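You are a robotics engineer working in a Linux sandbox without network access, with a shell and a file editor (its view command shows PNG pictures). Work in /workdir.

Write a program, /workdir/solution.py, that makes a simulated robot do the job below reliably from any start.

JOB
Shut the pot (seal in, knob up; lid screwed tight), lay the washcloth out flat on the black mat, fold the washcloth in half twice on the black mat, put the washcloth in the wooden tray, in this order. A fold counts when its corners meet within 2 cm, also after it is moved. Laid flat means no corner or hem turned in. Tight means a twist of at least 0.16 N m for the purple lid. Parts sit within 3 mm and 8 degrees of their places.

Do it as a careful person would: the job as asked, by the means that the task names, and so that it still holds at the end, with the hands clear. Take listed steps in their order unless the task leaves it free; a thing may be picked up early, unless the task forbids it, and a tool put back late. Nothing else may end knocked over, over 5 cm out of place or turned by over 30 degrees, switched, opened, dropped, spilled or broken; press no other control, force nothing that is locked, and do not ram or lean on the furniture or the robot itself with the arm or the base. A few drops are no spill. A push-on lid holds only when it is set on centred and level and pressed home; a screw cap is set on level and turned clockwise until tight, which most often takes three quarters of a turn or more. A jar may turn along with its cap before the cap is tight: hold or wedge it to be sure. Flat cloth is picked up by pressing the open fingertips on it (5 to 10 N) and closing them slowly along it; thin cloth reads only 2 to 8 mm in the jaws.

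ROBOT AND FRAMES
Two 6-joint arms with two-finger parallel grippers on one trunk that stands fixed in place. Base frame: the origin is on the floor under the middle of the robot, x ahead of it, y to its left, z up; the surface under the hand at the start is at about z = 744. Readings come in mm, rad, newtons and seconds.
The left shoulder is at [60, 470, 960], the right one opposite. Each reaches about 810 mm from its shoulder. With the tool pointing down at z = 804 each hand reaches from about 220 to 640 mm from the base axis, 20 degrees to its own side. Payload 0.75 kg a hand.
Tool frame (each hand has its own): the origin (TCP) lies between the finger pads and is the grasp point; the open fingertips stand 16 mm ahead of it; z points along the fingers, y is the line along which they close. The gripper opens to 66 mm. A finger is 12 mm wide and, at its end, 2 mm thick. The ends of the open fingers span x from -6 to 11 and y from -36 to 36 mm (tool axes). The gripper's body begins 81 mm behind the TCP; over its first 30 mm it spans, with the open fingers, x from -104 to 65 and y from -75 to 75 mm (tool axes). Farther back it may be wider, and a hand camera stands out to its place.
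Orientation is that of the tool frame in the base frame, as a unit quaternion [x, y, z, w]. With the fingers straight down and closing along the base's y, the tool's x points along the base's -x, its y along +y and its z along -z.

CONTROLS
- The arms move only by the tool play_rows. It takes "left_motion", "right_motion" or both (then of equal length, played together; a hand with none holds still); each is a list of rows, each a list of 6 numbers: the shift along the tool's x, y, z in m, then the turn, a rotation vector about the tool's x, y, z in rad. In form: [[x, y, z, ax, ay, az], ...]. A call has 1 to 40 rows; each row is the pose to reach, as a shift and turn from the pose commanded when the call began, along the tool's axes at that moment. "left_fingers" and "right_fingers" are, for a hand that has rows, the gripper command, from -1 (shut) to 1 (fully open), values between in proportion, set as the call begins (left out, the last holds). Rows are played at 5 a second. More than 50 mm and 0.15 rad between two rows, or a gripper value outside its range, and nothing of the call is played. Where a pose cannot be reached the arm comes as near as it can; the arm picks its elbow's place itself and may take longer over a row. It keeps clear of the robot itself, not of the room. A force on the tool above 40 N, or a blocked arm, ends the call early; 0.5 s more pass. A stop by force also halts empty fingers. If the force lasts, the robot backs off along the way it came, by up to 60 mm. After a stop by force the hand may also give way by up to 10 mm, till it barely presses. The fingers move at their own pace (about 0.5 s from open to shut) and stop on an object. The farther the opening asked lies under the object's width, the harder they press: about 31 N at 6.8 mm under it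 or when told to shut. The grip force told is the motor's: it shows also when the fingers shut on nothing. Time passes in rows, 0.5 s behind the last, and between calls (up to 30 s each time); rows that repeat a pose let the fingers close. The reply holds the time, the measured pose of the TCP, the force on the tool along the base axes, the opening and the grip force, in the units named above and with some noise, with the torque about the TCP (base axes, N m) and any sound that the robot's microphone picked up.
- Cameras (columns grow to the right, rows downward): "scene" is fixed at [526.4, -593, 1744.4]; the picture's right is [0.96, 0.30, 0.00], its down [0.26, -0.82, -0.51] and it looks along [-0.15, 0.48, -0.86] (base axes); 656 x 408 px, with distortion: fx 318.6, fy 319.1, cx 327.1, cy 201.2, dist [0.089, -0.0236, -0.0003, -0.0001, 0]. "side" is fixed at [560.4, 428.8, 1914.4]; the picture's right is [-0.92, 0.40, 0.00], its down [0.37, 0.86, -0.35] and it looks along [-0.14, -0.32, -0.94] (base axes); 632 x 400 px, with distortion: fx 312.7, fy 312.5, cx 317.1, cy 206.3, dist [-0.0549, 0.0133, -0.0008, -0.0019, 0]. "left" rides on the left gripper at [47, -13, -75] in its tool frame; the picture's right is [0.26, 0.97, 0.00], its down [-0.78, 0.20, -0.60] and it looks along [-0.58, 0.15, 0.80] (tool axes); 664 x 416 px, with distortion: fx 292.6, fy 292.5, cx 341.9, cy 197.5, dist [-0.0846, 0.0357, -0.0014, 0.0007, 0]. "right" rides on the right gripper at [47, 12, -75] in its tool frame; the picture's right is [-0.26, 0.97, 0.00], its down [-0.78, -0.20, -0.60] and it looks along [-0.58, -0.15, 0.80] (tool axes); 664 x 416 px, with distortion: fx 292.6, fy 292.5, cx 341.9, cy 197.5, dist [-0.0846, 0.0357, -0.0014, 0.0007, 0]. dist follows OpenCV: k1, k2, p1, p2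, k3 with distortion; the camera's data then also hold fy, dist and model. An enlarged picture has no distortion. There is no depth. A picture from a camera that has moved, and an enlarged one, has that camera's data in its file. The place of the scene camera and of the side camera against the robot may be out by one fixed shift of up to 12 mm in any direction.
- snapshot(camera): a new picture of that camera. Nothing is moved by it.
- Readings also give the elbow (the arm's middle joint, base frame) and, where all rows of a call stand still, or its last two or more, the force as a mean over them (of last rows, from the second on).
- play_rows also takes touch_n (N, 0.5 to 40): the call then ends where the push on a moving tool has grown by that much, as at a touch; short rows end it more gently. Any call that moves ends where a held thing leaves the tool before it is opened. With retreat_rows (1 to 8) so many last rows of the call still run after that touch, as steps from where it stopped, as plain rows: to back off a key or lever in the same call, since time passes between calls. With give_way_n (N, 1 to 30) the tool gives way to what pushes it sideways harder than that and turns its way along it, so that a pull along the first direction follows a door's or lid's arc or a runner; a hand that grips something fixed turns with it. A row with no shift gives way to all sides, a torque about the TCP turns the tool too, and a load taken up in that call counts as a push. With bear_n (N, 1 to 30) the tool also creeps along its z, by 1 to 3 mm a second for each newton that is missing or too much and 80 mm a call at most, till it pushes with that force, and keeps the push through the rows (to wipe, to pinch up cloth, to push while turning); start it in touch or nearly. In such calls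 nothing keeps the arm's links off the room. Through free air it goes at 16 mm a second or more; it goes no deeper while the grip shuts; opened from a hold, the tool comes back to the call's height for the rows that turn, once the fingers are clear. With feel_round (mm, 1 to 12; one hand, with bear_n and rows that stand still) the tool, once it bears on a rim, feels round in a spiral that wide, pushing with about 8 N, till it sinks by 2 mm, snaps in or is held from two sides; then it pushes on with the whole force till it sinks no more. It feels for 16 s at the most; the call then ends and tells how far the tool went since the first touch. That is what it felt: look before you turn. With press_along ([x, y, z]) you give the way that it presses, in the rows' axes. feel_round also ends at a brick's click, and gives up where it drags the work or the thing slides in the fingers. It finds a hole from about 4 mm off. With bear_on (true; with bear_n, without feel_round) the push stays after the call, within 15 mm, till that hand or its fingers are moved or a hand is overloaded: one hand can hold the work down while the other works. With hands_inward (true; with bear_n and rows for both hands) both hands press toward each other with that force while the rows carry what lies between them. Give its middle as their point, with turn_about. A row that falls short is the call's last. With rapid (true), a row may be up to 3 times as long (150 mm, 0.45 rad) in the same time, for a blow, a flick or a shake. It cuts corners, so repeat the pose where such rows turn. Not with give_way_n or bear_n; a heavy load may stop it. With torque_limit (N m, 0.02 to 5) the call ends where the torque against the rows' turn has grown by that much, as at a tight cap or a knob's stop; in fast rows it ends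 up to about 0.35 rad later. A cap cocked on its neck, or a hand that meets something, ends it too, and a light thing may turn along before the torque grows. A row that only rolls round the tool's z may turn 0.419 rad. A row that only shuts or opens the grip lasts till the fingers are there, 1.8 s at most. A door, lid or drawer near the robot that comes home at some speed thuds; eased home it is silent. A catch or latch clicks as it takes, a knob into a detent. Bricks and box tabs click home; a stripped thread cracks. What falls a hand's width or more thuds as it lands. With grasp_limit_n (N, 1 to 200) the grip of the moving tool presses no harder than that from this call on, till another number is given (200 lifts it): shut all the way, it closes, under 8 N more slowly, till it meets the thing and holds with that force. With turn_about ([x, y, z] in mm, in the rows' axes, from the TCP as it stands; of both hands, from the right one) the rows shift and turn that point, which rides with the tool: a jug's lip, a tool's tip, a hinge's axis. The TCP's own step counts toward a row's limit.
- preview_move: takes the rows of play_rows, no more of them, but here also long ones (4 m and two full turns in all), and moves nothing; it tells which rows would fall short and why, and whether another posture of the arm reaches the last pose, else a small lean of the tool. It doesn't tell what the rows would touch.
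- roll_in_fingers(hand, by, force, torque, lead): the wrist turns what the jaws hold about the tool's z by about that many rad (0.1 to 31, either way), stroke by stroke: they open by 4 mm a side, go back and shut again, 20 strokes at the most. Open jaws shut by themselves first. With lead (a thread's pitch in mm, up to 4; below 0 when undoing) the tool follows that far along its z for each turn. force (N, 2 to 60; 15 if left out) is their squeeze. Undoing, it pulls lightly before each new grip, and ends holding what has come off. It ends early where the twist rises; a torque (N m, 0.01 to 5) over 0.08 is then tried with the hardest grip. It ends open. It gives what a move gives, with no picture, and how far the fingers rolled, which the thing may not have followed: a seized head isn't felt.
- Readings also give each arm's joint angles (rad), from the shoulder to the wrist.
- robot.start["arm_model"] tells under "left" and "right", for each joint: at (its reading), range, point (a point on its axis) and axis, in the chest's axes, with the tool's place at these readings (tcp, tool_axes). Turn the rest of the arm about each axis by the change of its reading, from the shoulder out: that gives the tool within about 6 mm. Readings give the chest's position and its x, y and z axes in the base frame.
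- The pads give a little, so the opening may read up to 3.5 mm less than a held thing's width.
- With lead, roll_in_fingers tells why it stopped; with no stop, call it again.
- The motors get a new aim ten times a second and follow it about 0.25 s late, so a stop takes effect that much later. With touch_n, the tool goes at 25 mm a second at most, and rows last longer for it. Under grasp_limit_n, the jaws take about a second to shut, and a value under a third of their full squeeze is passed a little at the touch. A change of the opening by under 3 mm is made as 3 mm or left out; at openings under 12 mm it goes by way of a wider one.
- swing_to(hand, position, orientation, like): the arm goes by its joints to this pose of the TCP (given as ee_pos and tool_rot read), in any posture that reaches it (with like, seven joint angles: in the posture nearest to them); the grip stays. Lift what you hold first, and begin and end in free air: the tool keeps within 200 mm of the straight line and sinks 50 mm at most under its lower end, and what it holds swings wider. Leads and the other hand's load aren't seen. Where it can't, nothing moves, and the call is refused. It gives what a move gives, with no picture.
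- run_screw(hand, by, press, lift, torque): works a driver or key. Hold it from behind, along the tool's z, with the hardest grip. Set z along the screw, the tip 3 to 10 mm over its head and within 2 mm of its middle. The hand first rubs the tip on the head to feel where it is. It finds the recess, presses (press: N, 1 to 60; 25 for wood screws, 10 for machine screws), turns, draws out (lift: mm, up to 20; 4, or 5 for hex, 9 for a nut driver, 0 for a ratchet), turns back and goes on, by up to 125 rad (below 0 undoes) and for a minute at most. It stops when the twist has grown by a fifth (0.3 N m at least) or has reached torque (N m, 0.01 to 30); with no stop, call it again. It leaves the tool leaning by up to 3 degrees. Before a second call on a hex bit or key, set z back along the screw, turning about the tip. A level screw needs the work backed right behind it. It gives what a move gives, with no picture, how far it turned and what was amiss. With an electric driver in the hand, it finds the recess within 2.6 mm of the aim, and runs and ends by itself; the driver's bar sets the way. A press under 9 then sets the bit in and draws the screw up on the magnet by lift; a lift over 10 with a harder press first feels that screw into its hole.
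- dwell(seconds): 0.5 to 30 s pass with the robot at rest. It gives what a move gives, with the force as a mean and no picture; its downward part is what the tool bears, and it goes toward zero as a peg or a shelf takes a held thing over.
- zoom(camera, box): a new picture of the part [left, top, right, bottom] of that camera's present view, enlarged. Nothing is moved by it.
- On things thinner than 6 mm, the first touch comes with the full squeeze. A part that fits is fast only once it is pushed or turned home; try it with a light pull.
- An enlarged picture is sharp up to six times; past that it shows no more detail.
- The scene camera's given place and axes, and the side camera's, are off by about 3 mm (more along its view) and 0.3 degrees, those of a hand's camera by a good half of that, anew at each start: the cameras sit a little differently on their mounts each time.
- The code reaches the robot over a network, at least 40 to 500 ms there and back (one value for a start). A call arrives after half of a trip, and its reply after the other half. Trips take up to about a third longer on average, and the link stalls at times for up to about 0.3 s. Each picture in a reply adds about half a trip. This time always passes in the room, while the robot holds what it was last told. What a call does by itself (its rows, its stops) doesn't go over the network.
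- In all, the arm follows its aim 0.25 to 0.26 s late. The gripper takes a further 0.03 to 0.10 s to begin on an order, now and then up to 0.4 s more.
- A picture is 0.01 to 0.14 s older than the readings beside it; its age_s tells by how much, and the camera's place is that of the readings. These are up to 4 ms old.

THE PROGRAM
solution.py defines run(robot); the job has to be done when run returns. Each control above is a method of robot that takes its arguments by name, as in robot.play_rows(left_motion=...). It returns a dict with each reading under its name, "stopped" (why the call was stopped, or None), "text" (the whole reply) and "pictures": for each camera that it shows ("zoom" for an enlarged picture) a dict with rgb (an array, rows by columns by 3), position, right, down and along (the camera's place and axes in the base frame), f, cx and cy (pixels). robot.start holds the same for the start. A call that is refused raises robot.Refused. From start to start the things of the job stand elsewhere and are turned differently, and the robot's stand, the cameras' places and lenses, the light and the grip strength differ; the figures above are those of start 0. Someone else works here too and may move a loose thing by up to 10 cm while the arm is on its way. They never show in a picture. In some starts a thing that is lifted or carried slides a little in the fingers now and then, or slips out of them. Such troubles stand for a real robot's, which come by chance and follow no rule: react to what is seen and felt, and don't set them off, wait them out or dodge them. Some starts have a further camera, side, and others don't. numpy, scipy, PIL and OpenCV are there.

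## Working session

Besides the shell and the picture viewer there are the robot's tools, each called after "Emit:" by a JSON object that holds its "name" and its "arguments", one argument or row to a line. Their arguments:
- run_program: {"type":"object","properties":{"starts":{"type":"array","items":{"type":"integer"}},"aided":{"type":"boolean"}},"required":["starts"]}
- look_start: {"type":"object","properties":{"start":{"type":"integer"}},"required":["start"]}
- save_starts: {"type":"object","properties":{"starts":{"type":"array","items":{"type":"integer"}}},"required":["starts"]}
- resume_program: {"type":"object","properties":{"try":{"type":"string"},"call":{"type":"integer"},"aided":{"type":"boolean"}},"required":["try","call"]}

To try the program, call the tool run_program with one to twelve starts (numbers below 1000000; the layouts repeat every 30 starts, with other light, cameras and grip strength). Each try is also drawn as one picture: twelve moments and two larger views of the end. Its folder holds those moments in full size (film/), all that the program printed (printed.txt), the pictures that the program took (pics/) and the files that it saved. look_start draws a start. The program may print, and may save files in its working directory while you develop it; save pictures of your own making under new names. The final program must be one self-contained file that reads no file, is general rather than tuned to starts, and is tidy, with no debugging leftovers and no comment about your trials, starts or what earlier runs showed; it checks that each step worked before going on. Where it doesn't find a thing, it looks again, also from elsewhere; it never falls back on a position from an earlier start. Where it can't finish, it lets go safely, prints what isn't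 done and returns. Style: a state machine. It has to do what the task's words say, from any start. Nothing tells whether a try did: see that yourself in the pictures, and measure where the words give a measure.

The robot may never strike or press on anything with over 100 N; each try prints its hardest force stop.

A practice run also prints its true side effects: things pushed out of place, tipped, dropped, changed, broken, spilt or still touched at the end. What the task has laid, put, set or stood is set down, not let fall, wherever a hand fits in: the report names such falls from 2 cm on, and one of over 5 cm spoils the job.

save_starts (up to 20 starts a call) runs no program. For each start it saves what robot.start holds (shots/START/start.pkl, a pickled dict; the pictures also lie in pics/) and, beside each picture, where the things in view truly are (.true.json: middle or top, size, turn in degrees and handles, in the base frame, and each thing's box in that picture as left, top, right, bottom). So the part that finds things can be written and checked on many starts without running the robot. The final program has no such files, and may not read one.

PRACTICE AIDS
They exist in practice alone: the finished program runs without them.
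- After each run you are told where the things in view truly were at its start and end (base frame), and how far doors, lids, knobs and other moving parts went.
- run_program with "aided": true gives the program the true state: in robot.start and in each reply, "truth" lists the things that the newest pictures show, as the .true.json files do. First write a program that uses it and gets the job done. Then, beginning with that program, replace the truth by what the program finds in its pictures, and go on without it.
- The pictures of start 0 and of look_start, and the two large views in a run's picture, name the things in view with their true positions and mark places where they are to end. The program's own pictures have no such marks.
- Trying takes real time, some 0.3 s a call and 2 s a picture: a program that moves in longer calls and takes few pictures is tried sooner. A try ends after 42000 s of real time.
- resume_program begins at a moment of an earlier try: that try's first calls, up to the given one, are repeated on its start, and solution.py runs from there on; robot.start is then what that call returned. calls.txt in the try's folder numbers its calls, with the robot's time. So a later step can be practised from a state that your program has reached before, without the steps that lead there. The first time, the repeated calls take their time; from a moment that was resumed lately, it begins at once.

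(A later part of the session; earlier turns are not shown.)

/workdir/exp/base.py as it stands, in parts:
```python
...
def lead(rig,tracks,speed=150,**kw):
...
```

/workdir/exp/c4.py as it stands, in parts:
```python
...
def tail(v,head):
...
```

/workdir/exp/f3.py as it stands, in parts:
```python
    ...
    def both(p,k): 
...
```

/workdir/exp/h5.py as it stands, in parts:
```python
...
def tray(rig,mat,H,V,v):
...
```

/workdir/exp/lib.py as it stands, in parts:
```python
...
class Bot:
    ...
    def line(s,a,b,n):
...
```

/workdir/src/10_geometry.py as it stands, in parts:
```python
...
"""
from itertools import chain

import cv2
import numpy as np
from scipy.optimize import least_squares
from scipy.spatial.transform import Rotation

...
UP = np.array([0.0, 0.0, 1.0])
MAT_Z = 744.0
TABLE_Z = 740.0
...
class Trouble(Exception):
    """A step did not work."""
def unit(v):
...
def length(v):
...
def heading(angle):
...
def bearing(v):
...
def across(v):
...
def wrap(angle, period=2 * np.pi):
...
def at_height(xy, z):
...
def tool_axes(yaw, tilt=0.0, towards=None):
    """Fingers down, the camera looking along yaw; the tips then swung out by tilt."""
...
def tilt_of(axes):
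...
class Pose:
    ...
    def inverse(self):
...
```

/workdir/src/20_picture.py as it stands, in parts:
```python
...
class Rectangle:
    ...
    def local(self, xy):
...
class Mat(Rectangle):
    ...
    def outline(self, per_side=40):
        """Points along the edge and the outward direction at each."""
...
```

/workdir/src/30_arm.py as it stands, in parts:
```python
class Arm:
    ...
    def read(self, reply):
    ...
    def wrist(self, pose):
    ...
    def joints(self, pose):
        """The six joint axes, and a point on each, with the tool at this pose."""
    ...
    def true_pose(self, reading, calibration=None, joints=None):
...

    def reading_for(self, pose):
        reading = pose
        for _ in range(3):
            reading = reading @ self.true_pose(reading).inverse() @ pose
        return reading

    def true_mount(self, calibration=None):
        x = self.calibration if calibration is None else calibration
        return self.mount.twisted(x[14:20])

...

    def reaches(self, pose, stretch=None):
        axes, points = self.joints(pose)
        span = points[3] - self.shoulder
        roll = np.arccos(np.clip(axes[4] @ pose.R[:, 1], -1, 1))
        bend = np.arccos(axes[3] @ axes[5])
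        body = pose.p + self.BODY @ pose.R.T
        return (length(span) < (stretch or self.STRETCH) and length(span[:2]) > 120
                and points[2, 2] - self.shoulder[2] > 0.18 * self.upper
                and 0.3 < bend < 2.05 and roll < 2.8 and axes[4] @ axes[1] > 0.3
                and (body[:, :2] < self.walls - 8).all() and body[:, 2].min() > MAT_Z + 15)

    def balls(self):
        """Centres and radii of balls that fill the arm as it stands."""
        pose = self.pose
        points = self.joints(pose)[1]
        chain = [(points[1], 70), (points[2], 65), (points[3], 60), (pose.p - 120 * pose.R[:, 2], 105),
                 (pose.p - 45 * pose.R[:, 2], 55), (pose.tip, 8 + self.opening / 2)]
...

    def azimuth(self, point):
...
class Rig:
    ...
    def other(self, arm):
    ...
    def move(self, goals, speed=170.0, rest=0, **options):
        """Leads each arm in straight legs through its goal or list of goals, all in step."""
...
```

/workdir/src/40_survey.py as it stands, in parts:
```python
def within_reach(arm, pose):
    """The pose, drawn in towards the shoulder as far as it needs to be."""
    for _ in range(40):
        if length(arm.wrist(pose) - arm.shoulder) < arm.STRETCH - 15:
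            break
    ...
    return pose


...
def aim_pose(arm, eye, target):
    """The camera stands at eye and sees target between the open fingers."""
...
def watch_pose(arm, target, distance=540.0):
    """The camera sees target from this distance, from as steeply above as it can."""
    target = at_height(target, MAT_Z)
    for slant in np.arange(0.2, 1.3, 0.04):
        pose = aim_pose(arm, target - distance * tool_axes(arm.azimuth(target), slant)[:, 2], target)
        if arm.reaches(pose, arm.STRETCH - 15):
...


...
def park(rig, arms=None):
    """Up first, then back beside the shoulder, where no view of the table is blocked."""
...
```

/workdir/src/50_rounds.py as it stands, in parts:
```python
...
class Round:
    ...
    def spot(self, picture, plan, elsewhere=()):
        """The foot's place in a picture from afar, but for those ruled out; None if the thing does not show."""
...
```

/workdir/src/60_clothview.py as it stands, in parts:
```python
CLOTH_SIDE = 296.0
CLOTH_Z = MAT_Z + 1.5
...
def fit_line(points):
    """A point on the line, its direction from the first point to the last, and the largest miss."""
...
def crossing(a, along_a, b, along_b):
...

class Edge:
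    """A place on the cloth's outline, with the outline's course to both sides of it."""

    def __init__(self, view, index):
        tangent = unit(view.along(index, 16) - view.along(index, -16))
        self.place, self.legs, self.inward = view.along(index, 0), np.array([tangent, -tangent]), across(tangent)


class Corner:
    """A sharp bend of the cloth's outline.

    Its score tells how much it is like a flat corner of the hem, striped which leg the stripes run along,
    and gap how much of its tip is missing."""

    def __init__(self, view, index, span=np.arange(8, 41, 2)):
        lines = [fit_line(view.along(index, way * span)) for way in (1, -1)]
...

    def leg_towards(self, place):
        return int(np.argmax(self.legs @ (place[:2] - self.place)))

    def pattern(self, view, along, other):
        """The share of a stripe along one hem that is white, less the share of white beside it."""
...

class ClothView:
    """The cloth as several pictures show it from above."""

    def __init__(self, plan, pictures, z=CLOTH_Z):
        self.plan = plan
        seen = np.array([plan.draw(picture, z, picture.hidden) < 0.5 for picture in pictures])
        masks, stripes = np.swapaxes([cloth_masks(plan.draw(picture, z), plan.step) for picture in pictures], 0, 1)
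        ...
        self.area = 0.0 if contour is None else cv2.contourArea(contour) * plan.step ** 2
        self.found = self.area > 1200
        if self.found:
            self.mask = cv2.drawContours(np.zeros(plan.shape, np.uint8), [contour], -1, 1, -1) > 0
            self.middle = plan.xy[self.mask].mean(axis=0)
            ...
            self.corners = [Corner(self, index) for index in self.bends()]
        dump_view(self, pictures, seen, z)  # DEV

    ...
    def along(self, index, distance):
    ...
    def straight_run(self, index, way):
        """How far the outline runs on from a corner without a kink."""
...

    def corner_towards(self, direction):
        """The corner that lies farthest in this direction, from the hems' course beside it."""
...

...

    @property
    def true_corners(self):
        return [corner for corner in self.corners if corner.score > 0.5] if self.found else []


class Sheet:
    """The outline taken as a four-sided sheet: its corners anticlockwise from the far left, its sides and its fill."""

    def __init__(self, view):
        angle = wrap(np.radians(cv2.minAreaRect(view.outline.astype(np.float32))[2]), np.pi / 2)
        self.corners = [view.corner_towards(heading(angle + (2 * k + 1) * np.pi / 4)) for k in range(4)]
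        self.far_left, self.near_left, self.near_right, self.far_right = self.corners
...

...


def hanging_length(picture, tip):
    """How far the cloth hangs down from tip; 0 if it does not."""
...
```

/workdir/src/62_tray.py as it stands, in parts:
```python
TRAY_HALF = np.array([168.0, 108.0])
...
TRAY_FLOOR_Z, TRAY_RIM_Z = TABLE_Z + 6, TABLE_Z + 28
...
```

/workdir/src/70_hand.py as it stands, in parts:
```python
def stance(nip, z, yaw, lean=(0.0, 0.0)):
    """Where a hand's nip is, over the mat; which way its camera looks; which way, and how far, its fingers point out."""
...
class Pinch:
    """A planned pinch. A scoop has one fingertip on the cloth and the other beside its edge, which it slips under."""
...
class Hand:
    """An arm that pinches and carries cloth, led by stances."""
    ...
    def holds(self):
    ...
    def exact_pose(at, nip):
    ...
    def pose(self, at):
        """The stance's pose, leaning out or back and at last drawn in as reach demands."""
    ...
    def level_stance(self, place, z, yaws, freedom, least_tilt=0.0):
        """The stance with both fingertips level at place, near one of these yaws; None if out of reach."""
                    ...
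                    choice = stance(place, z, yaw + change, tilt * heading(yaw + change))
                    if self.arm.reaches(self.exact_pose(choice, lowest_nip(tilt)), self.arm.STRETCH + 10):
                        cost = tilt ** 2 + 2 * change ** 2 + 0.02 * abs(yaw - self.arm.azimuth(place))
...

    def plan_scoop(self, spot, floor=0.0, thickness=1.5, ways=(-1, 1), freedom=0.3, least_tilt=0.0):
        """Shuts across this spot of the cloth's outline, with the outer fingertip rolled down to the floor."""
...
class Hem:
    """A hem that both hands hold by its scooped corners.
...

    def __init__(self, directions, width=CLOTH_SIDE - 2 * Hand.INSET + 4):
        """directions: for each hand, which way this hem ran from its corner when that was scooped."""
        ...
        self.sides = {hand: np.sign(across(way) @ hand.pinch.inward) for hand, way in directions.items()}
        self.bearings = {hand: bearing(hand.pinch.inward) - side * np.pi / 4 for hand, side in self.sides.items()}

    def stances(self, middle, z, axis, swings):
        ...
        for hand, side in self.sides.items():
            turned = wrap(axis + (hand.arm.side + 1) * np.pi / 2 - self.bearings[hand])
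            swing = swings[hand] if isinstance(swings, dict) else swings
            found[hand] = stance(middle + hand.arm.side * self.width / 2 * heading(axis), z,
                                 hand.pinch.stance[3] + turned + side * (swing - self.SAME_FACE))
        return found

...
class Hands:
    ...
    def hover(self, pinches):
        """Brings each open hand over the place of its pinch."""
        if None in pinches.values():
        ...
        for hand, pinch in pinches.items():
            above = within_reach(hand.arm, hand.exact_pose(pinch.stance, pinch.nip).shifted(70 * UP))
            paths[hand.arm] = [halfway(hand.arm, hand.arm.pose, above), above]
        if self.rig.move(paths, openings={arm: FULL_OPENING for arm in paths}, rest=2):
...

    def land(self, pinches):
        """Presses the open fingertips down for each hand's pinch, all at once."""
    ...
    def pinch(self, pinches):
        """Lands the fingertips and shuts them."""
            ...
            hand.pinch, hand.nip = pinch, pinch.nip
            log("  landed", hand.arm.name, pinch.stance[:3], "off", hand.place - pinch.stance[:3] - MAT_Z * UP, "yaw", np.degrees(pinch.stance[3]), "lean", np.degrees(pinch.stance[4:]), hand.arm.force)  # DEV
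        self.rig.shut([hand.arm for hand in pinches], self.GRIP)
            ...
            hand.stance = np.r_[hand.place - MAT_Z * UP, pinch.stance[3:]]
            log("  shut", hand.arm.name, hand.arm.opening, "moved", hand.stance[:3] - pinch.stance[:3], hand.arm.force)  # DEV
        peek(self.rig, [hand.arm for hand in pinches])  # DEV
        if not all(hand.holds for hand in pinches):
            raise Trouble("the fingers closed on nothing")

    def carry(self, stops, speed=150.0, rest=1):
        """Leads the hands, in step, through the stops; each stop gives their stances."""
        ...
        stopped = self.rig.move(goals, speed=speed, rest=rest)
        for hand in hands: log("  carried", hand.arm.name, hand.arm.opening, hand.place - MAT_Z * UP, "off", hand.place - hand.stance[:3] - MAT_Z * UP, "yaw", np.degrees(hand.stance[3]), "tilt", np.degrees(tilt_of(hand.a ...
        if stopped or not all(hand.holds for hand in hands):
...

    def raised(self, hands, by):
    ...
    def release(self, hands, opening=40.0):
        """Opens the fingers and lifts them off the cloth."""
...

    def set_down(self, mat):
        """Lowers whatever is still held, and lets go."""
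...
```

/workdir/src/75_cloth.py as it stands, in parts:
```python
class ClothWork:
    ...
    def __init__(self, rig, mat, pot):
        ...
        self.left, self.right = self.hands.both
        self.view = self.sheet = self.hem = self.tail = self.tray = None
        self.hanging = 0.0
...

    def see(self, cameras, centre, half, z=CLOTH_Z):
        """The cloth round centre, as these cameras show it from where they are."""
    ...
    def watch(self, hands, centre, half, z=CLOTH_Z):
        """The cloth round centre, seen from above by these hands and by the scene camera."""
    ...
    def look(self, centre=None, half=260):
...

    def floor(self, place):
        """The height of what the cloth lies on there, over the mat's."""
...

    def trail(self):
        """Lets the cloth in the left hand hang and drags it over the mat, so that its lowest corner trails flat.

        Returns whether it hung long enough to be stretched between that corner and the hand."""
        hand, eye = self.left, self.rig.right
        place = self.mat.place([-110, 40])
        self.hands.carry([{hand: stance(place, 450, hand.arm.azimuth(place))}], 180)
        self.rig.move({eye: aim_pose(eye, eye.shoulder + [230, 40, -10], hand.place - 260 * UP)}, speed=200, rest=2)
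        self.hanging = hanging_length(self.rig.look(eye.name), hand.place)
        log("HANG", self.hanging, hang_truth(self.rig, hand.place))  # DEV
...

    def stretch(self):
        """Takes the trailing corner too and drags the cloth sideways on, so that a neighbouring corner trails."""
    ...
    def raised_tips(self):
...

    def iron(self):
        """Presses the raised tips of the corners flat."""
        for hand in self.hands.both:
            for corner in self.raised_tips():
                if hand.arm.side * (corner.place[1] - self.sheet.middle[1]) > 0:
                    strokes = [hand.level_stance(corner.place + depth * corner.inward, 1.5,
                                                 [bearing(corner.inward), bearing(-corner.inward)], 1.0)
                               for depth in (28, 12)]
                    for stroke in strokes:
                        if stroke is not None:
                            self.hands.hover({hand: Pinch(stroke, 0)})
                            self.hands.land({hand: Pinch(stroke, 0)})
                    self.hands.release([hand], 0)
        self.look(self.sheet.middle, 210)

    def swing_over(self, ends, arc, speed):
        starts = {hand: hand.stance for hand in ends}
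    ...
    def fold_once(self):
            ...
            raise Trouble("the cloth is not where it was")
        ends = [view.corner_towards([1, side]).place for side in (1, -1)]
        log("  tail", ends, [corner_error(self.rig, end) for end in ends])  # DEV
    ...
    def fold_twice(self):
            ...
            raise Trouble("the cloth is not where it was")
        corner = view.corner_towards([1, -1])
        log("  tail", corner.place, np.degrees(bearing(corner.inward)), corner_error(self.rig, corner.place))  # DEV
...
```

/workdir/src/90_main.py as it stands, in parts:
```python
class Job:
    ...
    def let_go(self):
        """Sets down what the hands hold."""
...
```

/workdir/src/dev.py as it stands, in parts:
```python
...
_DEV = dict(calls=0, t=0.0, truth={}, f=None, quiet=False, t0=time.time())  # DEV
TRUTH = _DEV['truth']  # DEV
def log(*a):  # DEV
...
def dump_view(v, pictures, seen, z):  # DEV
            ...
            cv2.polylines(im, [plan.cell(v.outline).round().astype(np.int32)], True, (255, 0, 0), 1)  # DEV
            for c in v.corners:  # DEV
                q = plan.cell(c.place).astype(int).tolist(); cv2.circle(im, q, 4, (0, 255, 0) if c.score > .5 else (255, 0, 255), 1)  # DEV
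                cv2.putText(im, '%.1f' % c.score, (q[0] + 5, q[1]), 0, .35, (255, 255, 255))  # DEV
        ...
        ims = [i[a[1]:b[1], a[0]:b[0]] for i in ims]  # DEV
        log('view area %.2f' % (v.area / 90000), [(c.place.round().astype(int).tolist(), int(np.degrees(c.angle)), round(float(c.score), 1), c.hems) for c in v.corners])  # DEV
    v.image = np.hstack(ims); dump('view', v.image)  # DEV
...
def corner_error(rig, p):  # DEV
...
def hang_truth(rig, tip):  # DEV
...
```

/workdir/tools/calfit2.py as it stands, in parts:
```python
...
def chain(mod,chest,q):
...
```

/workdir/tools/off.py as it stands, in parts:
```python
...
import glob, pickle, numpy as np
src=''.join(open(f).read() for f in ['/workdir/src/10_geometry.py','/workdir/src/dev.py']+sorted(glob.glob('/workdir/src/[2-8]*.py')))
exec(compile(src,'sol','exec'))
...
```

View /workdir/viz/a.png

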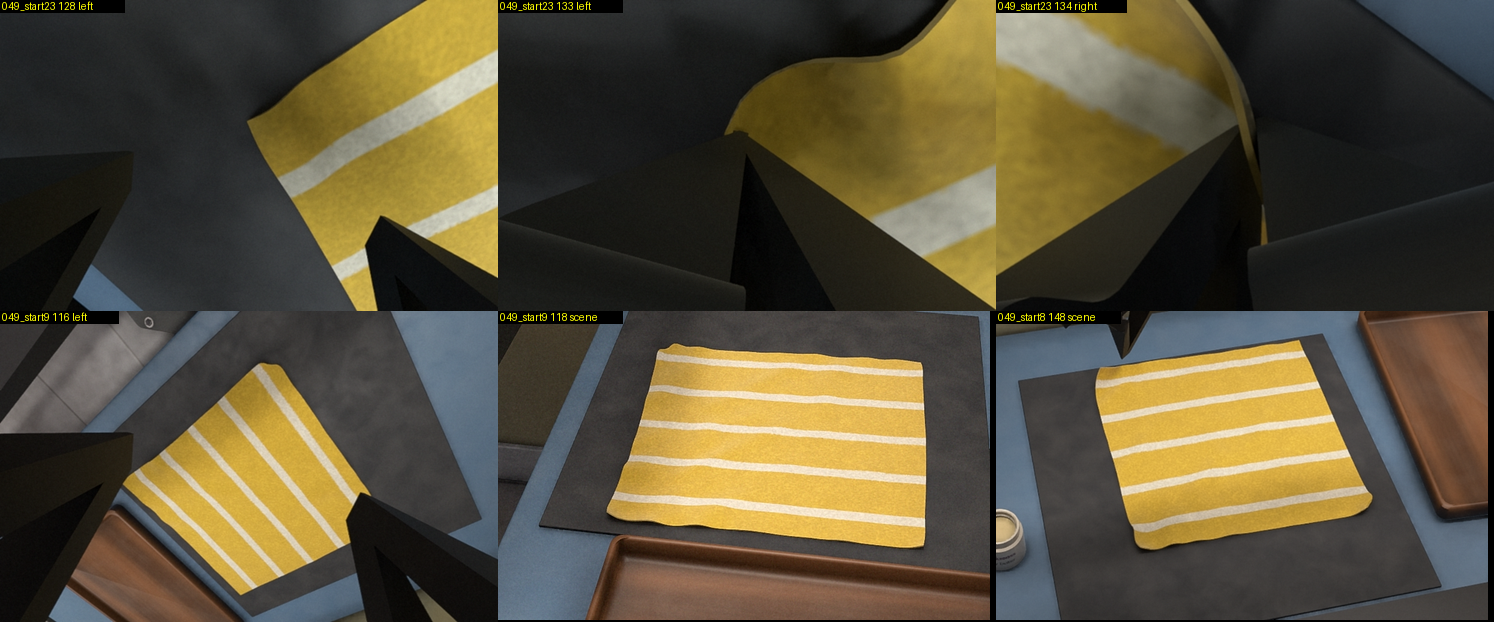

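```bash
cd /workdir && python3 - <<'E'
def sub(p,*pairs):
    s=open(p).read()
    for a,b in pairs:
        assert s.count(a)==1,(p,a,s.count(a))
        s=s.replace(a,b)
    open(p,'w').write(s)
def between(p,a,b,new):
    s=open(p).read(); i=s.index(a); j=s.index(b,i); open(p,'w').write(s[:i]+new+s[j:])
between('src/30_arm.py','    def reading_for(self, pose):','    def true_mount','''    def reading_for(self, pose, rounds=3):
        reading = pose
        for _ in range(rounds):
            reading = reading @ self.true_pose(reading).inverse() @ pose
        return reading

''')
between('src/30_arm.py','    def reaches(self, pose','    def balls','''    def reaches(self, pose, stretch=STRETCH):
        body = pose.p + self.BODY @ pose.R.T
        if (length(self.wrist(pose) - self.shoulder) > stretch + 40
                or (body[:, :2] > self.walls - 8).any() or body[:, 2].min() < MAT_Z + 15):
            return False
        reading = self.reading_for(pose, 1)
        axes, points = self.joints(reading)
        span = points[3] - self.shoulder
        roll = np.arccos(np.clip(axes[4] @ reading.R[:, 1], -1, 1))
        bend = np.arccos(axes[3] @ axes[5])
        return (length(span) < stretch and length(span[:2]) > 120
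                and points[2, 2] - self.shoulder[2] > 0.185 * self.upper
                and 0.3 < bend < 2.05 and roll < 2.8 and axes[4] @ axes[1] > 0.3)

''')
sub('src/40_survey.py',("if length(arm.wrist(pose) - arm.shoulder) < arm.STRETCH - 15:","if length(arm.wrist(arm.reading_for(pose, 1)) - arm.shoulder) < arm.STRETCH - 5:"),
('''    """The camera sees target from this distance, from as steeply above as it can."""
    target = at_height(target, MAT_Z)
''','''    """The camera sees target from this distance, from as steeply above as it can, just short of the fingertips."""
    target = at_height(target, MAT_Z)
    beyond = target + at_height(0.13 * distance * heading(arm.azimuth(target)), 0.0)
'''),("tool_axes(arm.azimuth(target), slant)[:, 2], target)","tool_axes(arm.azimuth(target), slant)[:, 2], beyond)"))

p='src/60_clothview.py'
between(p,'class Edge:','class Corner:','''class Edge:
    """A place on the cloth's outline."""

    def __init__(self, view, index):
        self.place = view.along(index, 0)
        self.inward = across(unit(view.along(index, 16) - view.along(index, -16)))

    def seen_in(self, view):
        """The same edge in another view; None if it is not there."""
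        distances = np.linalg.norm(view.outline - self.place, axis=1)
        edges = (Edge(view, index) for index in np.argsort(distances) if view.clear[index] and distances[index] < 22)
        return next((edge for edge in edges if edge.inward @ self.inward > 0.7), None)


''')
between(p,'    def __init__(self, view, index, span=','    def leg_towards','''    def __init__(self, view, index, span=np.arange(6, 35, 2)):
        lines = [fit_line(view.along(index, way * span)) for way in (1, -1)]
        self.view, self.index = view, index
        self.legs = np.array([line[1] for line in lines])
        self.angle = np.arccos(np.clip(self.legs[0] @ self.legs[1], -1, 1))
        self.inward = unit(self.legs.sum(axis=0))
        self.place = crossing(*lines[0][:2], *lines[1][:2])
        self.gap = float(np.linalg.norm(view.outline - self.place, axis=1).min())
        if self.gap > 25:
            self.place = view.outline[index]
        self.hems = [view.straight_run(index, way) for way in (1, -1)]
        square = abs(self.angle - np.pi / 2) < 0.35 and max(line[2] for line in lines) < 4
        patterns = [self.pattern(view, *legs) for legs in (self.legs, self.legs[::-1])]
        self.score = max(patterns) if square else 0.0
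        self.striped = int(np.argmax(patterns))

    def seen_in(self, view):
        """A true corner near this one in another view; None if there is none."""
        corners = [corner for corner in view.true_corners
                   if length(corner.place - self.place) < 32 and corner.inward @ self.inward > 0.6]
        return min(corners, key=lambda corner: length(corner.place - self.place), default=None)

''')
sub(p,('''class ClothView:
''','''class SheetCorner(Corner):
    """The corner that lies farthest in a direction, from the hems' course beside it."""

    def __init__(self, view, direction):
        super().__init__(view, int(np.argmax(view.outline @ direction)), np.arange(16, 71, 2))

    def seen_in(self, view):
        """This corner, shifted to where its hems lie in another view; None if they are not there."""
        offsets, normals, misses = view.outline[view.clear] - self.place, across(self.legs), []
        for leg, normal in zip(self.legs, normals):
            beside = (offsets @ normal)[(np.abs(offsets @ leg - 32) < 16) & (np.abs(offsets @ normal) < 14)]
            if len(beside) < 5:
                return None
            misses.append(np.median(beside))
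        shifted = copy(self)
        shifted.place = self.place + np.linalg.lstsq(normals, misses, rcond=0.3)[0]
        return shifted


class ClothView:
'''),
('''    """The cloth as several pictures show it from above."""

    def __init__(self, plan, pictures, z=CLOTH_Z):
        self.plan = plan
''','''    """The cloth as pictures show it from above: what all of them have as cloth at height z."""

    def __init__(self, plan, pictures, z=CLOTH_Z):
        self.plan = plan
        quiet, _DEV['nodump'] = _DEV.get('nodump'), True  # DEV
        self.parts = [ClothView(plan, [picture], z) for picture in pictures] if len(pictures) > 1 else []
        _DEV['nodump'] = quiet  # DEV
'''),("        self.found = self.area > 1200\n","        self.found = self.area > 1200\n        self.corners = []\n"),
("        dump_view(self, pictures, seen, z)  # DEV","        if not quiet: dump_view(self, pictures, seen, z)  # DEV"),
("self.corners = [view.corner_towards(heading(angle + (2 * k + 1) * np.pi / 4)) for k in range(4)]","self.corners = [SheetCorner(view, heading(angle + (2 * k + 1) * np.pi / 4)) for k in range(4)]"))
between(p,'    def corner_towards','class Sheet:','''    @property
    def true_corners(self):
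        """The corners of the hem that show in this view or in one of its pictures, the clearest first."""
        found = []
        for corner in sorted(chain(self.corners, *(part.corners for part in self.parts)), key=lambda c: -c.score):
            if corner.score > 0.45 and all(length(corner.place - other.place) > 20 for other in found):
                found.append(corner)
        return found


''')
sub('src/10_geometry.py',("from itertools import chain\n","from copy import copy\nfrom itertools import chain\n"),("from scipy.optimize import least_squares\n",""))
sub('src/dev.py',("            for c in v.corners:  # DEV","            for c in v.corners + v.true_corners:  # DEV"),("c.hems) for c in v.corners])","c.hems) for c in v.true_corners])"),("c.score > .5","c.score > .45"))

p='src/70_hand.py'
sub(p,('''            above = within_reach(hand.arm, hand.exact_pose(pinch.stance, pinch.nip).shifted(70 * UP))
''','''            back = at_height(-30 * heading(pinch.stance[3]), 70.0)
            above = within_reach(hand.arm, hand.exact_pose(pinch.stance, pinch.nip).shifted(back))
'''),('"""Brings each open hand over the place of its pinch."""','"""Brings each open hand over the place of its pinch, a little back so that its camera sees that."""'),
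("self.arm.STRETCH + 10):","self.arm.STRETCH + 15):"),
("width=CLOTH_SIDE - 2 * Hand.INSET + 4)","width=CLOTH_SIDE - 2 * Hand.INSET + 11)"),
('''            turned = wrap(axis + (hand.arm.side + 1) * np.pi / 2 - self.bearings[hand])
            swing = swings[hand] if isinstance(swings, dict) else swings
            found[hand] = stance(middle + hand.arm.side * self.width / 2 * heading(axis), z,
                                 hand.pinch.stance[3] + turned + side * (swing - self.SAME_FACE))
''','''            hanging = wrap(self.yaws[hand] + axis + (hand.arm.side + 1) * np.pi / 2)
            swing = swings[hand] if isinstance(swings, dict) else swings
            found[hand] = stance(middle + hand.arm.side * self.width / 2 * heading(axis), z,
                                 hanging + side * (swing - self.HANGING))
'''),
('''        self.bearings = {hand: bearing(hand.pinch.inward) - side * np.pi / 4 for hand, side in self.sides.items()}
''','''        self.yaws = {hand: hand.pinch.stance[3] - bearing(hand.pinch.inward) + side * self.HANGING
                     for hand, side in self.sides.items()}
'''),
('''        if not all(hand.holds for hand in pinches):
            raise Trouble("the fingers closed on nothing")
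''',''),
('''"lean", np.degrees(pinch.stance[4:]), hand.arm.force)''','''"lean", np.degrees(pinch.stance[4:]), "roll", np.degrees(hand.arm.pose.R[:2, 2] @ pinch.inward), hand.arm.force)'''),
('''hand.stance[:3] - pinch.stance[:3], hand.arm.force)''','''hand.stance[:3] - pinch.stance[:3], "roll", np.degrees(hand.arm.pose.R[:2, 2] @ pinch.inward), hand.arm.force)'''),
('''"tilt", np.degrees(tilt_of(hand.arm.pose.R)))  # DEV''','''"tilt", np.degrees(tilt_of(hand.arm.pose.R)), "tip", tip_length(self.rig, hand))  # DEV'''),
)
open('src/dev.py','a').write('''def tip_length(rig, hand):  # DEV
    if 'washcloth' in TRUTH: return  # DEV
''')

p='src/75_cloth.py'
between(p,'    def floor(self, place):','    @property\n    def flat_place','''    def floor(self, spot):
        """The height of what the cloth lies on at this spot, over the mat's."""
        if self.tray is not None and (np.abs(self.tray.local(spot.place)) < TRAY_HALF).all():
            return TRAY_FLOOR_Z - MAT_Z
        on_mat = any(self.mat.holds(spot.place + depth * spot.inward, -3) for depth in (-8, Hand.SCOOP_DEPTH))
        return 0.0 if on_mat else TABLE_Z - MAT_Z

    def scoop_plan(self, **options):
        return lambda hand, spot: hand.plan_scoop(spot, self.floor(spot), **options)

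    def take(self, spots, plan, z=CLOTH_Z):
        """Pinches each hand's spot as plan(hand, spot) tells, after a close look; returns the spots as seen then."""
        spots, empty = dict(spots), list(spots)
        for _ in range(3):
            self.hands.hover({hand: plan(hand, spots[hand]) for hand in empty})
            for hand in empty:
                view = self.see([hand.arm.name], spots[hand].place + 20 * spots[hand].inward, 80, z)
                before = spots[hand].place  # DEV
                spots[hand] = spots[hand].seen_in(view) if view.found else None
                if spots[hand] is None:
                    raise Trouble("from close by the cloth does not look as it did")
                log("  close look", hand.arm.name, before, spots[hand].place - before, "err", corner_error(self.rig, before), corner_error(self.rig, spots[hand].place))  # DEV
            self.hands.pinch({hand: plan(hand, spots[hand]) for hand in empty})
            empty = [hand for hand in empty if not hand.holds]
            if not empty:
                return spots
            self.hands.release(empty)
        raise Trouble("the fingers closed on nothing")

    def edges(self):
        """Places to pick the cloth up by. Best is a hem beside a corner: it then hangs with one corner lowest."""
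        view, choices = self.view, []
        for corner in view.true_corners:
            for way, run in zip((1, -1), corner.hems):
                if run >= 54:
                    distance = min(run - 12, 78)
                    choices.append((400 + 50 * corner.score + distance, Edge(corner.view, corner.index + way * distance // 2)))
        for index in range(0, len(view.outline), 8):
            beside = view.along(index, np.arange(-24, 25, 4))
            if view.clear[index] and all(length(corner.place - beside[6]) > 50 for corner in view.corners):
                choices.append((length(beside[6] - view.middle) - 12 * fit_line(beside)[2], Edge(view, index)))
        return [edge for _, edge in sorted(choices, key=lambda choice: -choice[0])
                if length(edge.place - self.pot[:2]) > 75 and all(length(edge.place - p) > 25 for p in self.tried[-3:])]

    def pick_up(self):
        """Takes the cloth by an edge, with the hand that leans least for it, and lifts it clear."""
        plan = self.scoop_plan(freedom=0.4)
        for edge in self.edges():
            pinches = {hand: plan(hand, edge) for hand in self.hands.both}
            leans = {hand: length(pinch.stance[4:]) for hand, pinch in pinches.items() if pinch is not None}
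            if leans:
                break
        else:
            raise Trouble("the cloth is out of reach")
        self.tried.append(edge.place)
        self.lead, self.helper = self.hands.both[::1 if min(leans, key=leans.get) is self.left else -1]
        park(self.rig, [self.helper.arm])
        self.take({self.lead: edge}, plan)
        self.hands.carry([self.hands.raised([self.lead], 60),
                          {self.lead: stance(self.view.middle, 400, self.lead.stance[3])}], 180)

    def trail(self):
        """Lets the cloth hang and drags it over the mat, so that its lowest corner trails flat before the other hand.

        Returns whether it hung long enough to be stretched between that corner and the hand."""
        hand, eye, side = self.lead, self.helper.arm, self.lead.arm.side
        x, y = self.mat.centre
        place = np.array([x - 110, y / 2 + side * 60])
        self.hands.carry([{hand: stance(place, 450, hand.arm.azimuth(place))}], 180)
        self.rig.move({eye: aim_pose(eye, eye.shoulder + [230, side * 40, -10], hand.place - 260 * UP)}, speed=200, rest=2)
        self.hanging = hanging = hanging_length(self.rig.look(eye.name), hand.place)
        log("HANG", hand.arm.name, self.hanging, hang_truth(self.rig, hand.place))  # DEV
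        if hanging < 120:
            raise Trouble("the cloth does not hang from the hand")
        park(self.rig, [eye])
        self.tail_place = np.array([np.clip(x - 140, 350, 420), np.clip(-side * 60, y - 110, y + 110)])
        way = heading(side * np.arcsin(min((170 + side * (y - self.tail_place[1])) / 360, 0.7)))

        def dragged(distance, z):
            return {hand: stance(self.tail_place + distance * way, z, hand.stance[3])}

        self.hands.carry([dragged(-130, hanging + 30)], 180, rest=3)
        self.hands.carry([dragged(10, hanging - 45), dragged(hanging - 50, 90), dragged(hanging - 10, 20)])
        return hanging > 305

    def stretch(self):
        """Takes the trailing corner too and drags the cloth sideways on, so that a neighbouring corner trails."""
        head, hands = self.lead.place[:2], self.hands
        view = self.watch([self.helper], 0.8 * self.tail_place + 0.2 * head, 190)
        ends = [corner for corner in view.true_corners + view.corners
                if length(corner.place - head) > np.linalg.norm(view.outline - head, axis=1).max() - 20]
        if not ends:
            raise Trouble("no corner trails")
        plan = self.scoop_plan(ways=(-self.lead.arm.side,), freedom=0.4)
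        self.tail = self.take({self.helper: ends[0]}, plan)[self.helper]
        span = self.left.stance[:2] - self.right.stance[:2]
        width, turned = max(length(span), self.hanging - 20), self.LEFTWARDS - bearing(span)
        yaws = {hand: hand.stance[3] + turned for hand in hands.both}
        x, y = np.clip(self.mat.centre[0] - 220, 265, 330), self.mat.centre[1] - 5

        def dragged(distance, z):
            return {hand: stance([x + distance, y + hand.arm.side * width / 2], z, yaw) for hand, yaw in yaws.items()}

        hands.carry([hands.raised(yaws, 180), dragged(0, 280)], rest=4)
        hands.carry([dragged(120, 185), dragged(300, 70), dragged(340, 20)])
        hands.release([self.lead])

    def take_neighbour(self):
        """Takes the corner that now trails; the stripes tell which hem joins it to the one that is held."""
        held, side = self.helper.place[:2], self.lead.arm.side
        view = self.watch([self.lead], held + [-170, side * 150], 200)
        corners = [corner for corner in view.true_corners + view.corners
                   if 220 < length(corner.place - held) < 310 and (corner.legs @ unit(held - corner.place)).max() > 0.85]
        if not corners:
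            raise Trouble("no second corner trails")
        corner = min(corners, key=lambda corner: corner.place[0] - 60 * corner.score)
        corner = self.take({self.lead: corner}, self.scoop_plan(ways=(-side,), freedom=0.4))[self.lead]
        leg = corner.leg_towards(held)
        tail_leg = self.tail.striped if leg == corner.striped else 1 - self.tail.striped
        self.hem = Hem({self.lead: corner.legs[leg], self.helper: self.tail.legs[tail_leg]})

    def take_hem(self):
        """Takes two neighbouring corners of a cloth that lies nearly open; False if there are none within reach."""
        def plan(hand, corner):
            way = -np.sign(across(hand.arm.side * (b.place - a.place)) @ corner.inward)
            return hand.plan_scoop(corner, self.floor(corner), ways=(way,))

        corners = [corner for corner in self.view.true_corners if corner.gap < 8]
        pairs = [(a, b) for a in corners for b in corners
                 if 235 < length(a.place - b.place) < CLOTH_SIDE + 15 and a.place[1] > b.place[1] + 100]
        for a, b in sorted(pairs, key=lambda pair: pair[0].place[0] + pair[1].place[0]):
            if plan(self.left, a) is not None and plan(self.right, b) is not None:
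                self.take({self.left: a, self.right: b}, plan)
                self.hem = Hem({self.left: b.place - a.place, self.right: a.place - b.place})
                return True
        return False

''')
between(p,'    def iron(self):','    def swing_over','''    def iron(self):
        """Brushes the raised tips of the corners over and presses them flat."""
        for corner in self.raised_tips():
            hand = self.left if corner.place[1] > self.sheet.middle[1] else self.right
            yaws = [bearing(corner.inward), bearing(-corner.inward)]
            inner, middle, tip = (hand.level_stance(corner.place + depth * corner.inward, 1.5, yaws, 1.0)
                                  for depth in (62, 32, 12))
            if tip is not None:
                self.hands.hover({hand: Pinch(tip, 0)})
                self.hands.brush(hand, [np.r_[at[:2], z, tip[3:]] for at, z in ((inner, 50), (inner, 5), (tip, 5))])
                for at in (tip, middle):
                    self.hands.land({hand: Pinch(at, 0)})
                self.hands.release([hand], 0)
        self.look(self.sheet.middle, 210)

''')
sub(p,("self.view = self.sheet = self.hem = self.tail = self.tray = None","self.lead, self.helper = self.hands.both\n        self.view = self.sheet = self.hem = self.tail = self.tail_place = self.tray = None"),
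("ends = [view.corner_towards([1, side]).place for side in (1, -1)]","ends = [SheetCorner(view, [1, side]).place for side in (1, -1)]"),
("corner = view.corner_towards([1, -1])","corner = SheetCorner(view, [1, -1])"),
("inner, middle, tip = (hand.level_stance(corner.place + depth * corner.inward, 1.5, yaws, 1.0)\n                                  for depth in (62, 32, 12))\n            if tip is not None:","tip = hand.level_stance(corner.place + 12 * corner.inward, 1.5, yaws, 1.0)\n            if tip is not None:\n                inner, middle = (tip + np.r_[depth * corner.inward, 0, 0, 0, 0] for depth in (50, 20))"),
("[np.r_[at[:2], z, tip[3:]] for at, z in ((inner, 50), (inner, 5), (tip, 5))]","[np.r_[at[:2], z, at[3:]] for at, z in ((inner, 50), (inner, 5), (tip, 5))]"))
sub('src/70_hand.py',('''    def set_down(self, mat):''','''    def brush(self, hand, stances):
        """Leads the shut fingers through these stances."""
        hand.nip = Pinch(stances[0], 0).nip
        self.rig.move({hand.arm: [hand.pose(at) for at in stances]}, speed=70, openings={hand.arm: 0}, touching=True)

    def set_down(self, mat):'''))
between('src/90_main.py','    def trail(self):','    def stretch','''    def trail(self):
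        self.mends = 0
        self.cloth.pick_up()
        if self.cloth.trail():
            return "stretch"
        self.let_go()
        return "find_cloth"

''')
sub('src/70_hand.py',(''', "tip", tip_length(self.rig, hand))''',')'))
s=open('src/dev.py').read(); open('src/dev.py','w').write(s[:s.index('def tip_length')])
E
./mk 'skip_pot=1,peek=1,checkpoints=1,halt_time=330,halt_trouble=("fold_twice","stow")'
```

```text
(no output)
```

Emit:
{"name": "run_program", "arguments": {
  "starts": [0,1,2,3,5,8,9,12,17,23],
  "aided": true
}}

```text
start 0: the program ran to its end; ended at 344 s after 180 calls; force stops 0; side effects: washcloth is still touched; picture: runs/050_start0/film.png
truly, at the start (base frame, mm): body butter pot middle [329.0, 371.0, 766.0], turned -95.0 degrees; white seal middle [410.0, 619.0, 746.0], turned 43.0 degrees; purple lid middle [315.0, 464.0, 750.0], turned -130.0 degrees; washcloth middle [557.0, 480.0, 757.0], its own corners [[566.0, 472.0, 741.0], [602.0, 387.0, 741.0], [498.0, 544.0, 741.0], [534.0, 624.0, 746.0]], 30% lying open; black mat top [490.0, 50.0, 744.0], turned -90.0 degrees; cloth tray top [495.0, -363.0, 746.0], turned -90.0 degrees
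truly, at the end (base frame, mm): body butter pot middle [329.0, 371.0, 766.0], turned -95.0 degrees; white seal middle [410.0, 619.0, 746.0], turned 43.0 degrees; purple lid middle [315.0, 464.0, 750.0], turned -130.0 degrees; washcloth middle [469.0, 45.0, 752.0], its own corners [[293.0, -9.0, 758.0], [395.0, -29.0, 746.0], [547.0, 178.0, 745.0], [437.0, 64.0, 757.0]], 39% lying open; black mat top [490.0, 50.0, 744.0], turned -90.0 degrees; cloth tray top [495.0, -363.0, 746.0], turned -90.0 degrees; wooden tray middle [495.0, -363.0, 754.0], turned -90.0 degrees
stretch: from close by the cloth does not look as it did
trail: the cloth is out of reach
stretch: the cloth is out of reach

start 1: the program ran to its end; ended at 351 s after 181 calls; force stops 0; side effects: washcloth is still touched; picture: runs/050_start1/film.png
truly, at the start (base frame, mm): body butter pot middle [445.0, 289.0, 766.0], turned -64.0 degrees; white seal middle [361.0, 307.0, 746.0], turned -175.0 degrees; purple lid middle [412.0, 507.0, 750.0], turned -92.0 degrees; washcloth middle [627.0, 368.0, 763.0], its own corners [[663.0, 378.0, 741.0], [699.0, 279.0, 749.0], [511.0, 372.0, 741.0], [567.0, 477.0, 741.0]], 26% lying open; black mat top [540.0, 0.0, 744.0], turned -90.0 degrees; cloth tray top [532.0, -413.0, 746.0], turned -75.0 degrees
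truly, at the end (base frame, mm): body butter pot middle [445.0, 289.0, 766.0], turned -64.0 degrees; white seal middle [361.0, 307.0, 746.0], turned -175.0 degrees; purple lid middle [412.0, 507.0, 750.0], turned -92.0 degrees; washcloth middle [535.0, -42.0, 753.0], its own corners [[350.0, -28.0, 747.0], [531.0, -113.0, 745.0], [624.0, -121.0, 745.0], [468.0, 80.0, 750.0]], 49% lying open; black mat top [540.0, 0.0, 744.0], turned -90.0 degrees; cloth tray top [532.0, -413.0, 746.0], turned -75.0 degrees; wooden tray middle [532.0, -413.0, 754.0], turned -75.0 degrees
stretch: from close by the cloth does not look as it did
stretch: from close by the cloth does not look as it did

start 2: the program ran to its end; ended at 331 s after 167 calls; force stops 0; side effects: none; picture: runs/050_start2/film.png
truly, at the start (base frame, mm): body butter pot middle [317.0, 628.0, 766.0], turned -85.0 degrees; white seal middle [350.0, 352.0, 746.0], turned 7.0 degrees; purple lid middle [325.0, 471.0, 750.0], turned 90.0 degrees; washcloth middle [563.0, 427.0, 763.0], its own corners [[598.0, 436.0, 748.0], [598.0, 324.0, 752.0], [485.0, 411.0, 744.0], [493.0, 538.0, 746.0]], 24% lying open; black mat top [490.0, 50.0, 744.0], turned -90.0 degrees; cloth tray top [509.0, -322.0, 746.0], turned -94.0 degrees
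truly, at the end (base frame, mm): body butter pot middle [317.0, 628.0, 766.0], turned -85.0 degrees; white seal middle [350.0, 352.0, 746.0], turned 7.0 degrees; purple lid middle [325.0, 471.0, 750.0], turned 90.0 degrees; washcloth middle [479.0, -6.0, 745.0], its own corners [[630.0, -148.0, 745.0], [344.0, -145.0, 745.0], [330.0, 139.0, 752.0], [613.0, 138.0, 754.0]], 100% lying open; black mat top [490.0, 50.0, 744.0], turned -90.0 degrees; cloth tray top [509.0, -322.0, 746.0], turned -94.0 degrees
trail: from close by the cloth does not look as it did

start 3: the program ran to its end; ended at 331 s after 187 calls; force stops 0; side effects: washcloth is still touched; picture: runs/050_start3/film.png
truly, at the start (base frame, mm): body butter pot middle [446.0, 355.0, 766.0], turned 69.0 degrees; white seal middle [415.0, 537.0, 746.0], turned -52.0 degrees; purple lid middle [506.0, 480.0, 751.0], turned 1.0 degrees; washcloth middle [615.0, 383.0, 757.0], its own corners [[627.0, 353.0, 745.0], [673.0, 286.0, 741.0], [544.0, 415.0, 745.0], [616.0, 527.0, 743.0]], 33% lying open; black mat top [590.0, 0.0, 744.0], turned -90.0 degrees; cloth tray top [541.0, -382.0, 746.0], turned -90.0 degrees
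truly, at the end (base frame, mm): body butter pot middle [446.0, 355.0, 766.0], turned 69.0 degrees; white seal middle [415.0, 537.0, 746.0], turned -52.0 degrees; purple lid middle [500.0, 469.0, 750.0], turned -22.0 degrees; washcloth middle [518.0, -67.0, 746.0], its own corners [[646.0, -229.0, 748.0], [384.0, -185.0, 745.0], [410.0, 83.0, 755.0], [675.0, 63.0, 751.0]], 97% lying open; black mat top [590.0, 0.0, 744.0], turned -90.0 degrees; cloth tray top [541.0, -382.0, 746.0], turned -90.0 degrees; wooden tray middle [541.0, -382.0, 754.0], turned -90.0 degrees
stretch: from close by the cloth does not look as it did
stretch: from close by the cloth does not look as it did

start 5: the program ran to its end; ended at 342 s after 183 calls; force stops 0; side effects: none; picture: runs/050_start5/film.png
truly, at the start (base frame, mm): body butter pot middle [383.0, 323.0, 766.0], turned -111.0 degrees; white seal middle [490.0, 378.0, 746.0], turned 61.0 degrees; purple lid middle [498.0, 569.0, 750.0], turned 11.0 degrees; washcloth middle [660.0, 394.0, 758.0], its own corners [[692.0, 398.0, 742.0], [716.0, 312.0, 741.0], [614.0, 452.0, 741.0], [624.0, 522.0, 741.0]], 30% lying open; black mat top [590.0, 50.0, 744.0], turned -90.0 degrees; cloth tray top [661.0, -351.0, 746.0], turned -107.0 degrees
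truly, at the end (base frame, mm): body butter pot middle [383.0, 323.0, 766.0], turned -111.0 degrees; white seal middle [490.0, 378.0, 746.0], turned 61.0 degrees; purple lid middle [498.0, 569.0, 750.0], turned 11.0 degrees; washcloth middle [556.0, 20.0, 755.0], its own corners [[471.0, -73.0, 769.0], [427.0, 20.0, 752.0], [597.0, 176.0, 745.0], [658.0, 52.0, 746.0]], 45% lying open; black mat top [590.0, 50.0, 744.0], turned -90.0 degrees; cloth tray top [661.0, -351.0, 746.0], turned -107.0 degrees
stretch: from close by the cloth does not look as it did
stretch: from close by the cloth does not look as it did

start 8: the program ran to its end; ended at 359 s after 204 calls; force stops 0; side effects: washcloth is still touched; picture: runs/050_start8/film.png
truly, at the start (base frame, mm): body butter pot middle [383.0, 267.0, 766.0], turned -100.0 degrees; white seal middle [280.0, 385.0, 746.0], turned -117.0 degrees; purple lid middle [347.0, 530.0, 750.0], turned -71.0 degrees; washcloth middle [474.0, 392.0, 758.0], its own corners [[512.0, 395.0, 743.0], [551.0, 297.0, 748.0], [422.0, 443.0, 741.0], [424.0, 530.0, 748.0]], 29% lying open; black mat top [440.0, 0.0, 744.0], turned -90.0 degrees; cloth tray top [482.0, -371.0, 746.0], turned -93.0 degrees
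truly, at the end (base frame, mm): body butter pot middle [383.0, 267.0, 766.0], turned -100.0 degrees; white seal middle [280.0, 385.0, 746.0], turned -117.0 degrees; purple lid middle [347.0, 530.0, 750.0], turned -71.0 degrees; washcloth middle [563.0, 12.0, 752.0], its own corners [[462.0, 50.0, 745.0], [602.0, -164.0, 775.0], [444.0, -20.0, 747.0], [619.0, 185.0, 756.0]], 49% lying open; black mat top [440.0, 0.0, 744.0], turned -90.0 degrees; cloth tray top [482.0, -371.0, 746.0], turned -93.0 degrees; wooden tray middle [482.0, -371.0, 754.0], turned -93.0 degrees
judge_cloth: from close by the cloth does not look as it did
fold_once: the far hem does not lie straight
judge_cloth: from close by the cloth does not look as it did

start 9: the program ran to its end; ended at 347 s after 180 calls; force stops 0; side effects: none; picture: runs/050_start9/film.png
truly, at the start (base frame, mm): body butter pot middle [306.0, 319.0, 766.0], turned -93.0 degrees; white seal middle [394.0, 351.0, 746.0], turned 6.0 degrees; purple lid middle [368.0, 487.0, 750.0], turned 169.0 degrees; washcloth middle [550.0, 413.0, 762.0], its own corners [[563.0, 410.0, 741.0], [593.0, 322.0, 746.0], [496.0, 465.0, 741.0], [568.0, 547.0, 744.0]], 24% lying open; black mat top [490.0, 50.0, 744.0], turned -90.0 degrees; cloth tray top [534.0, -301.0, 746.0], turned -90.0 degrees
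truly, at the end (base frame, mm): body butter pot middle [306.0, 319.0, 766.0], turned -93.0 degrees; white seal middle [394.0, 351.0, 746.0], turned 6.0 degrees; purple lid middle [368.0, 487.0, 750.0], turned 169.0 degrees; washcloth middle [451.0, -26.0, 749.0], its own corners [[551.0, -185.0, 762.0], [618.0, 83.0, 745.0], [337.0, 133.0, 750.0], [343.0, -144.0, 757.0]], 80% lying open; black mat top [490.0, 50.0, 744.0], turned -90.0 degrees; cloth tray top [534.0, -301.0, 746.0], turned -90.0 degrees
stretch: from close by the cloth does not look as it did
stretch: from close by the cloth does not look as it did
trail: the hand did not get to the cloth

start 12: the program ran to its end; ended at 286 s after 167 calls; force stops 0; side effects: none; picture: runs/050_start12/film.png
truly, at the start (base frame, mm): body butter pot middle [391.0, 278.0, 766.0], turned 90.0 degrees; white seal middle [386.0, 436.0, 746.0], turned -82.0 degrees; purple lid middle [470.0, 508.0, 750.0], turned -61.0 degrees; washcloth middle [575.0, 326.0, 755.0], its own corners [[622.0, 331.0, 745.0], [620.0, 248.0, 741.0], [535.0, 310.0, 741.0], [547.0, 486.0, 742.0]], 36% lying open; black mat top [540.0, 0.0, 744.0], turned -90.0 degrees; cloth tray top [584.0, -380.0, 746.0], turned -85.0 degrees
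truly, at the end (base frame, mm): body butter pot middle [391.0, 278.0, 766.0], turned 90.0 degrees; white seal middle [386.0, 436.0, 746.0], turned -82.0 degrees; purple lid middle [470.0, 508.0, 750.0], turned -61.0 degrees; washcloth middle [403.0, -18.0, 751.0], its own corners [[468.0, -110.0, 749.0], [484.0, -81.0, 757.0], [461.0, -104.0, 757.0], [398.0, 67.0, 758.0]], 29% lying open; black mat top [540.0, 0.0, 744.0], turned -90.0 degrees; cloth tray top [584.0, -380.0, 746.0], turned -85.0 degrees
fold_twice: the second fold is not neat

start 17: the program ran to its end; ended at 345 s after 174 calls; force stops 0; side effects: washcloth is still touched; picture: runs/050_start17/film.png
truly, at the start (base frame, mm): body butter pot middle [381.0, 340.0, 766.0], turned 1.0 degrees; white seal middle [367.0, 270.0, 746.0], turned -107.0 degrees; purple lid middle [412.0, 439.0, 750.0], turned 103.0 degrees; washcloth middle [634.0, 390.0, 760.0], its own corners [[635.0, 375.0, 741.0], [657.0, 295.0, 741.0], [556.0, 441.0, 741.0], [628.0, 523.0, 742.0]], 27% lying open; black mat top [540.0, 0.0, 744.0], turned -90.0 degrees; cloth tray top [494.0, -378.0, 746.0], turned -89.0 degrees
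truly, at the end (base frame, mm): body butter pot middle [381.0, 340.0, 766.0], turned 1.0 degrees; white seal middle [367.0, 270.0, 746.0], turned -107.0 degrees; purple lid middle [412.0, 439.0, 750.0], turned 103.0 degrees; washcloth middle [527.0, -23.0, 750.0], its own corners [[376.0, 69.0, 752.0], [443.0, 41.0, 745.0], [580.0, -192.0, 752.0], [486.0, -30.0, 750.0]], 44% lying open; black mat top [540.0, 0.0, 744.0], turned -90.0 degrees; cloth tray top [494.0, -378.0, 746.0], turned -89.0 degrees; wooden tray middle [494.0, -378.0, 754.0], turned -89.0 degrees
stretch: from close by the cloth does not look as it did

start 23: the program ran to its end; ended at 358 s after 188 calls; force stops 0; side effects: washcloth is still touched; picture: runs/050_start23/film.png
truly, at the start (base frame, mm): body butter pot middle [316.0, 413.0, 766.0], turned -118.0 degrees; white seal middle [238.0, 442.0, 746.0], turned -86.0 degrees; purple lid middle [277.0, 526.0, 750.0], turned -117.0 degrees; washcloth middle [508.0, 464.0, 760.0], its own corners [[530.0, 458.0, 741.0], [565.0, 387.0, 741.0], [420.0, 462.0, 742.0], [456.0, 606.0, 743.0]], 32% lying open; black mat top [440.0, 100.0, 744.0], turned -90.0 degrees; cloth tray top [457.0, -309.0, 746.0], turned -98.0 degrees; wooden tray middle [457.0, -309.0, 754.0], turned -98.0 degrees
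truly, at the end (base frame, mm): body butter pot middle [316.0, 413.0, 766.0], turned -118.0 degrees; white seal middle [238.0, 442.0, 746.0], turned -86.0 degrees; purple lid middle [277.0, 526.0, 750.0], turned -117.0 degrees; washcloth middle [465.0, 75.0, 755.0], its own corners [[518.0, 221.0, 753.0], [358.0, 28.0, 745.0], [357.0, -63.0, 746.0], [440.0, 112.0, 745.0]], 36% lying open; black mat top [440.0, 100.0, 744.0], turned -90.0 degrees; cloth tray top [457.0, -309.0, 746.0], turned -98.0 degrees; wooden tray middle [457.0, -309.0, 754.0], turned -98.0 degrees
stretch: from close by the cloth does not look as it did
stretch: from close by the cloth does not look as it did
stretch: from close by the cloth does not look as it did
```

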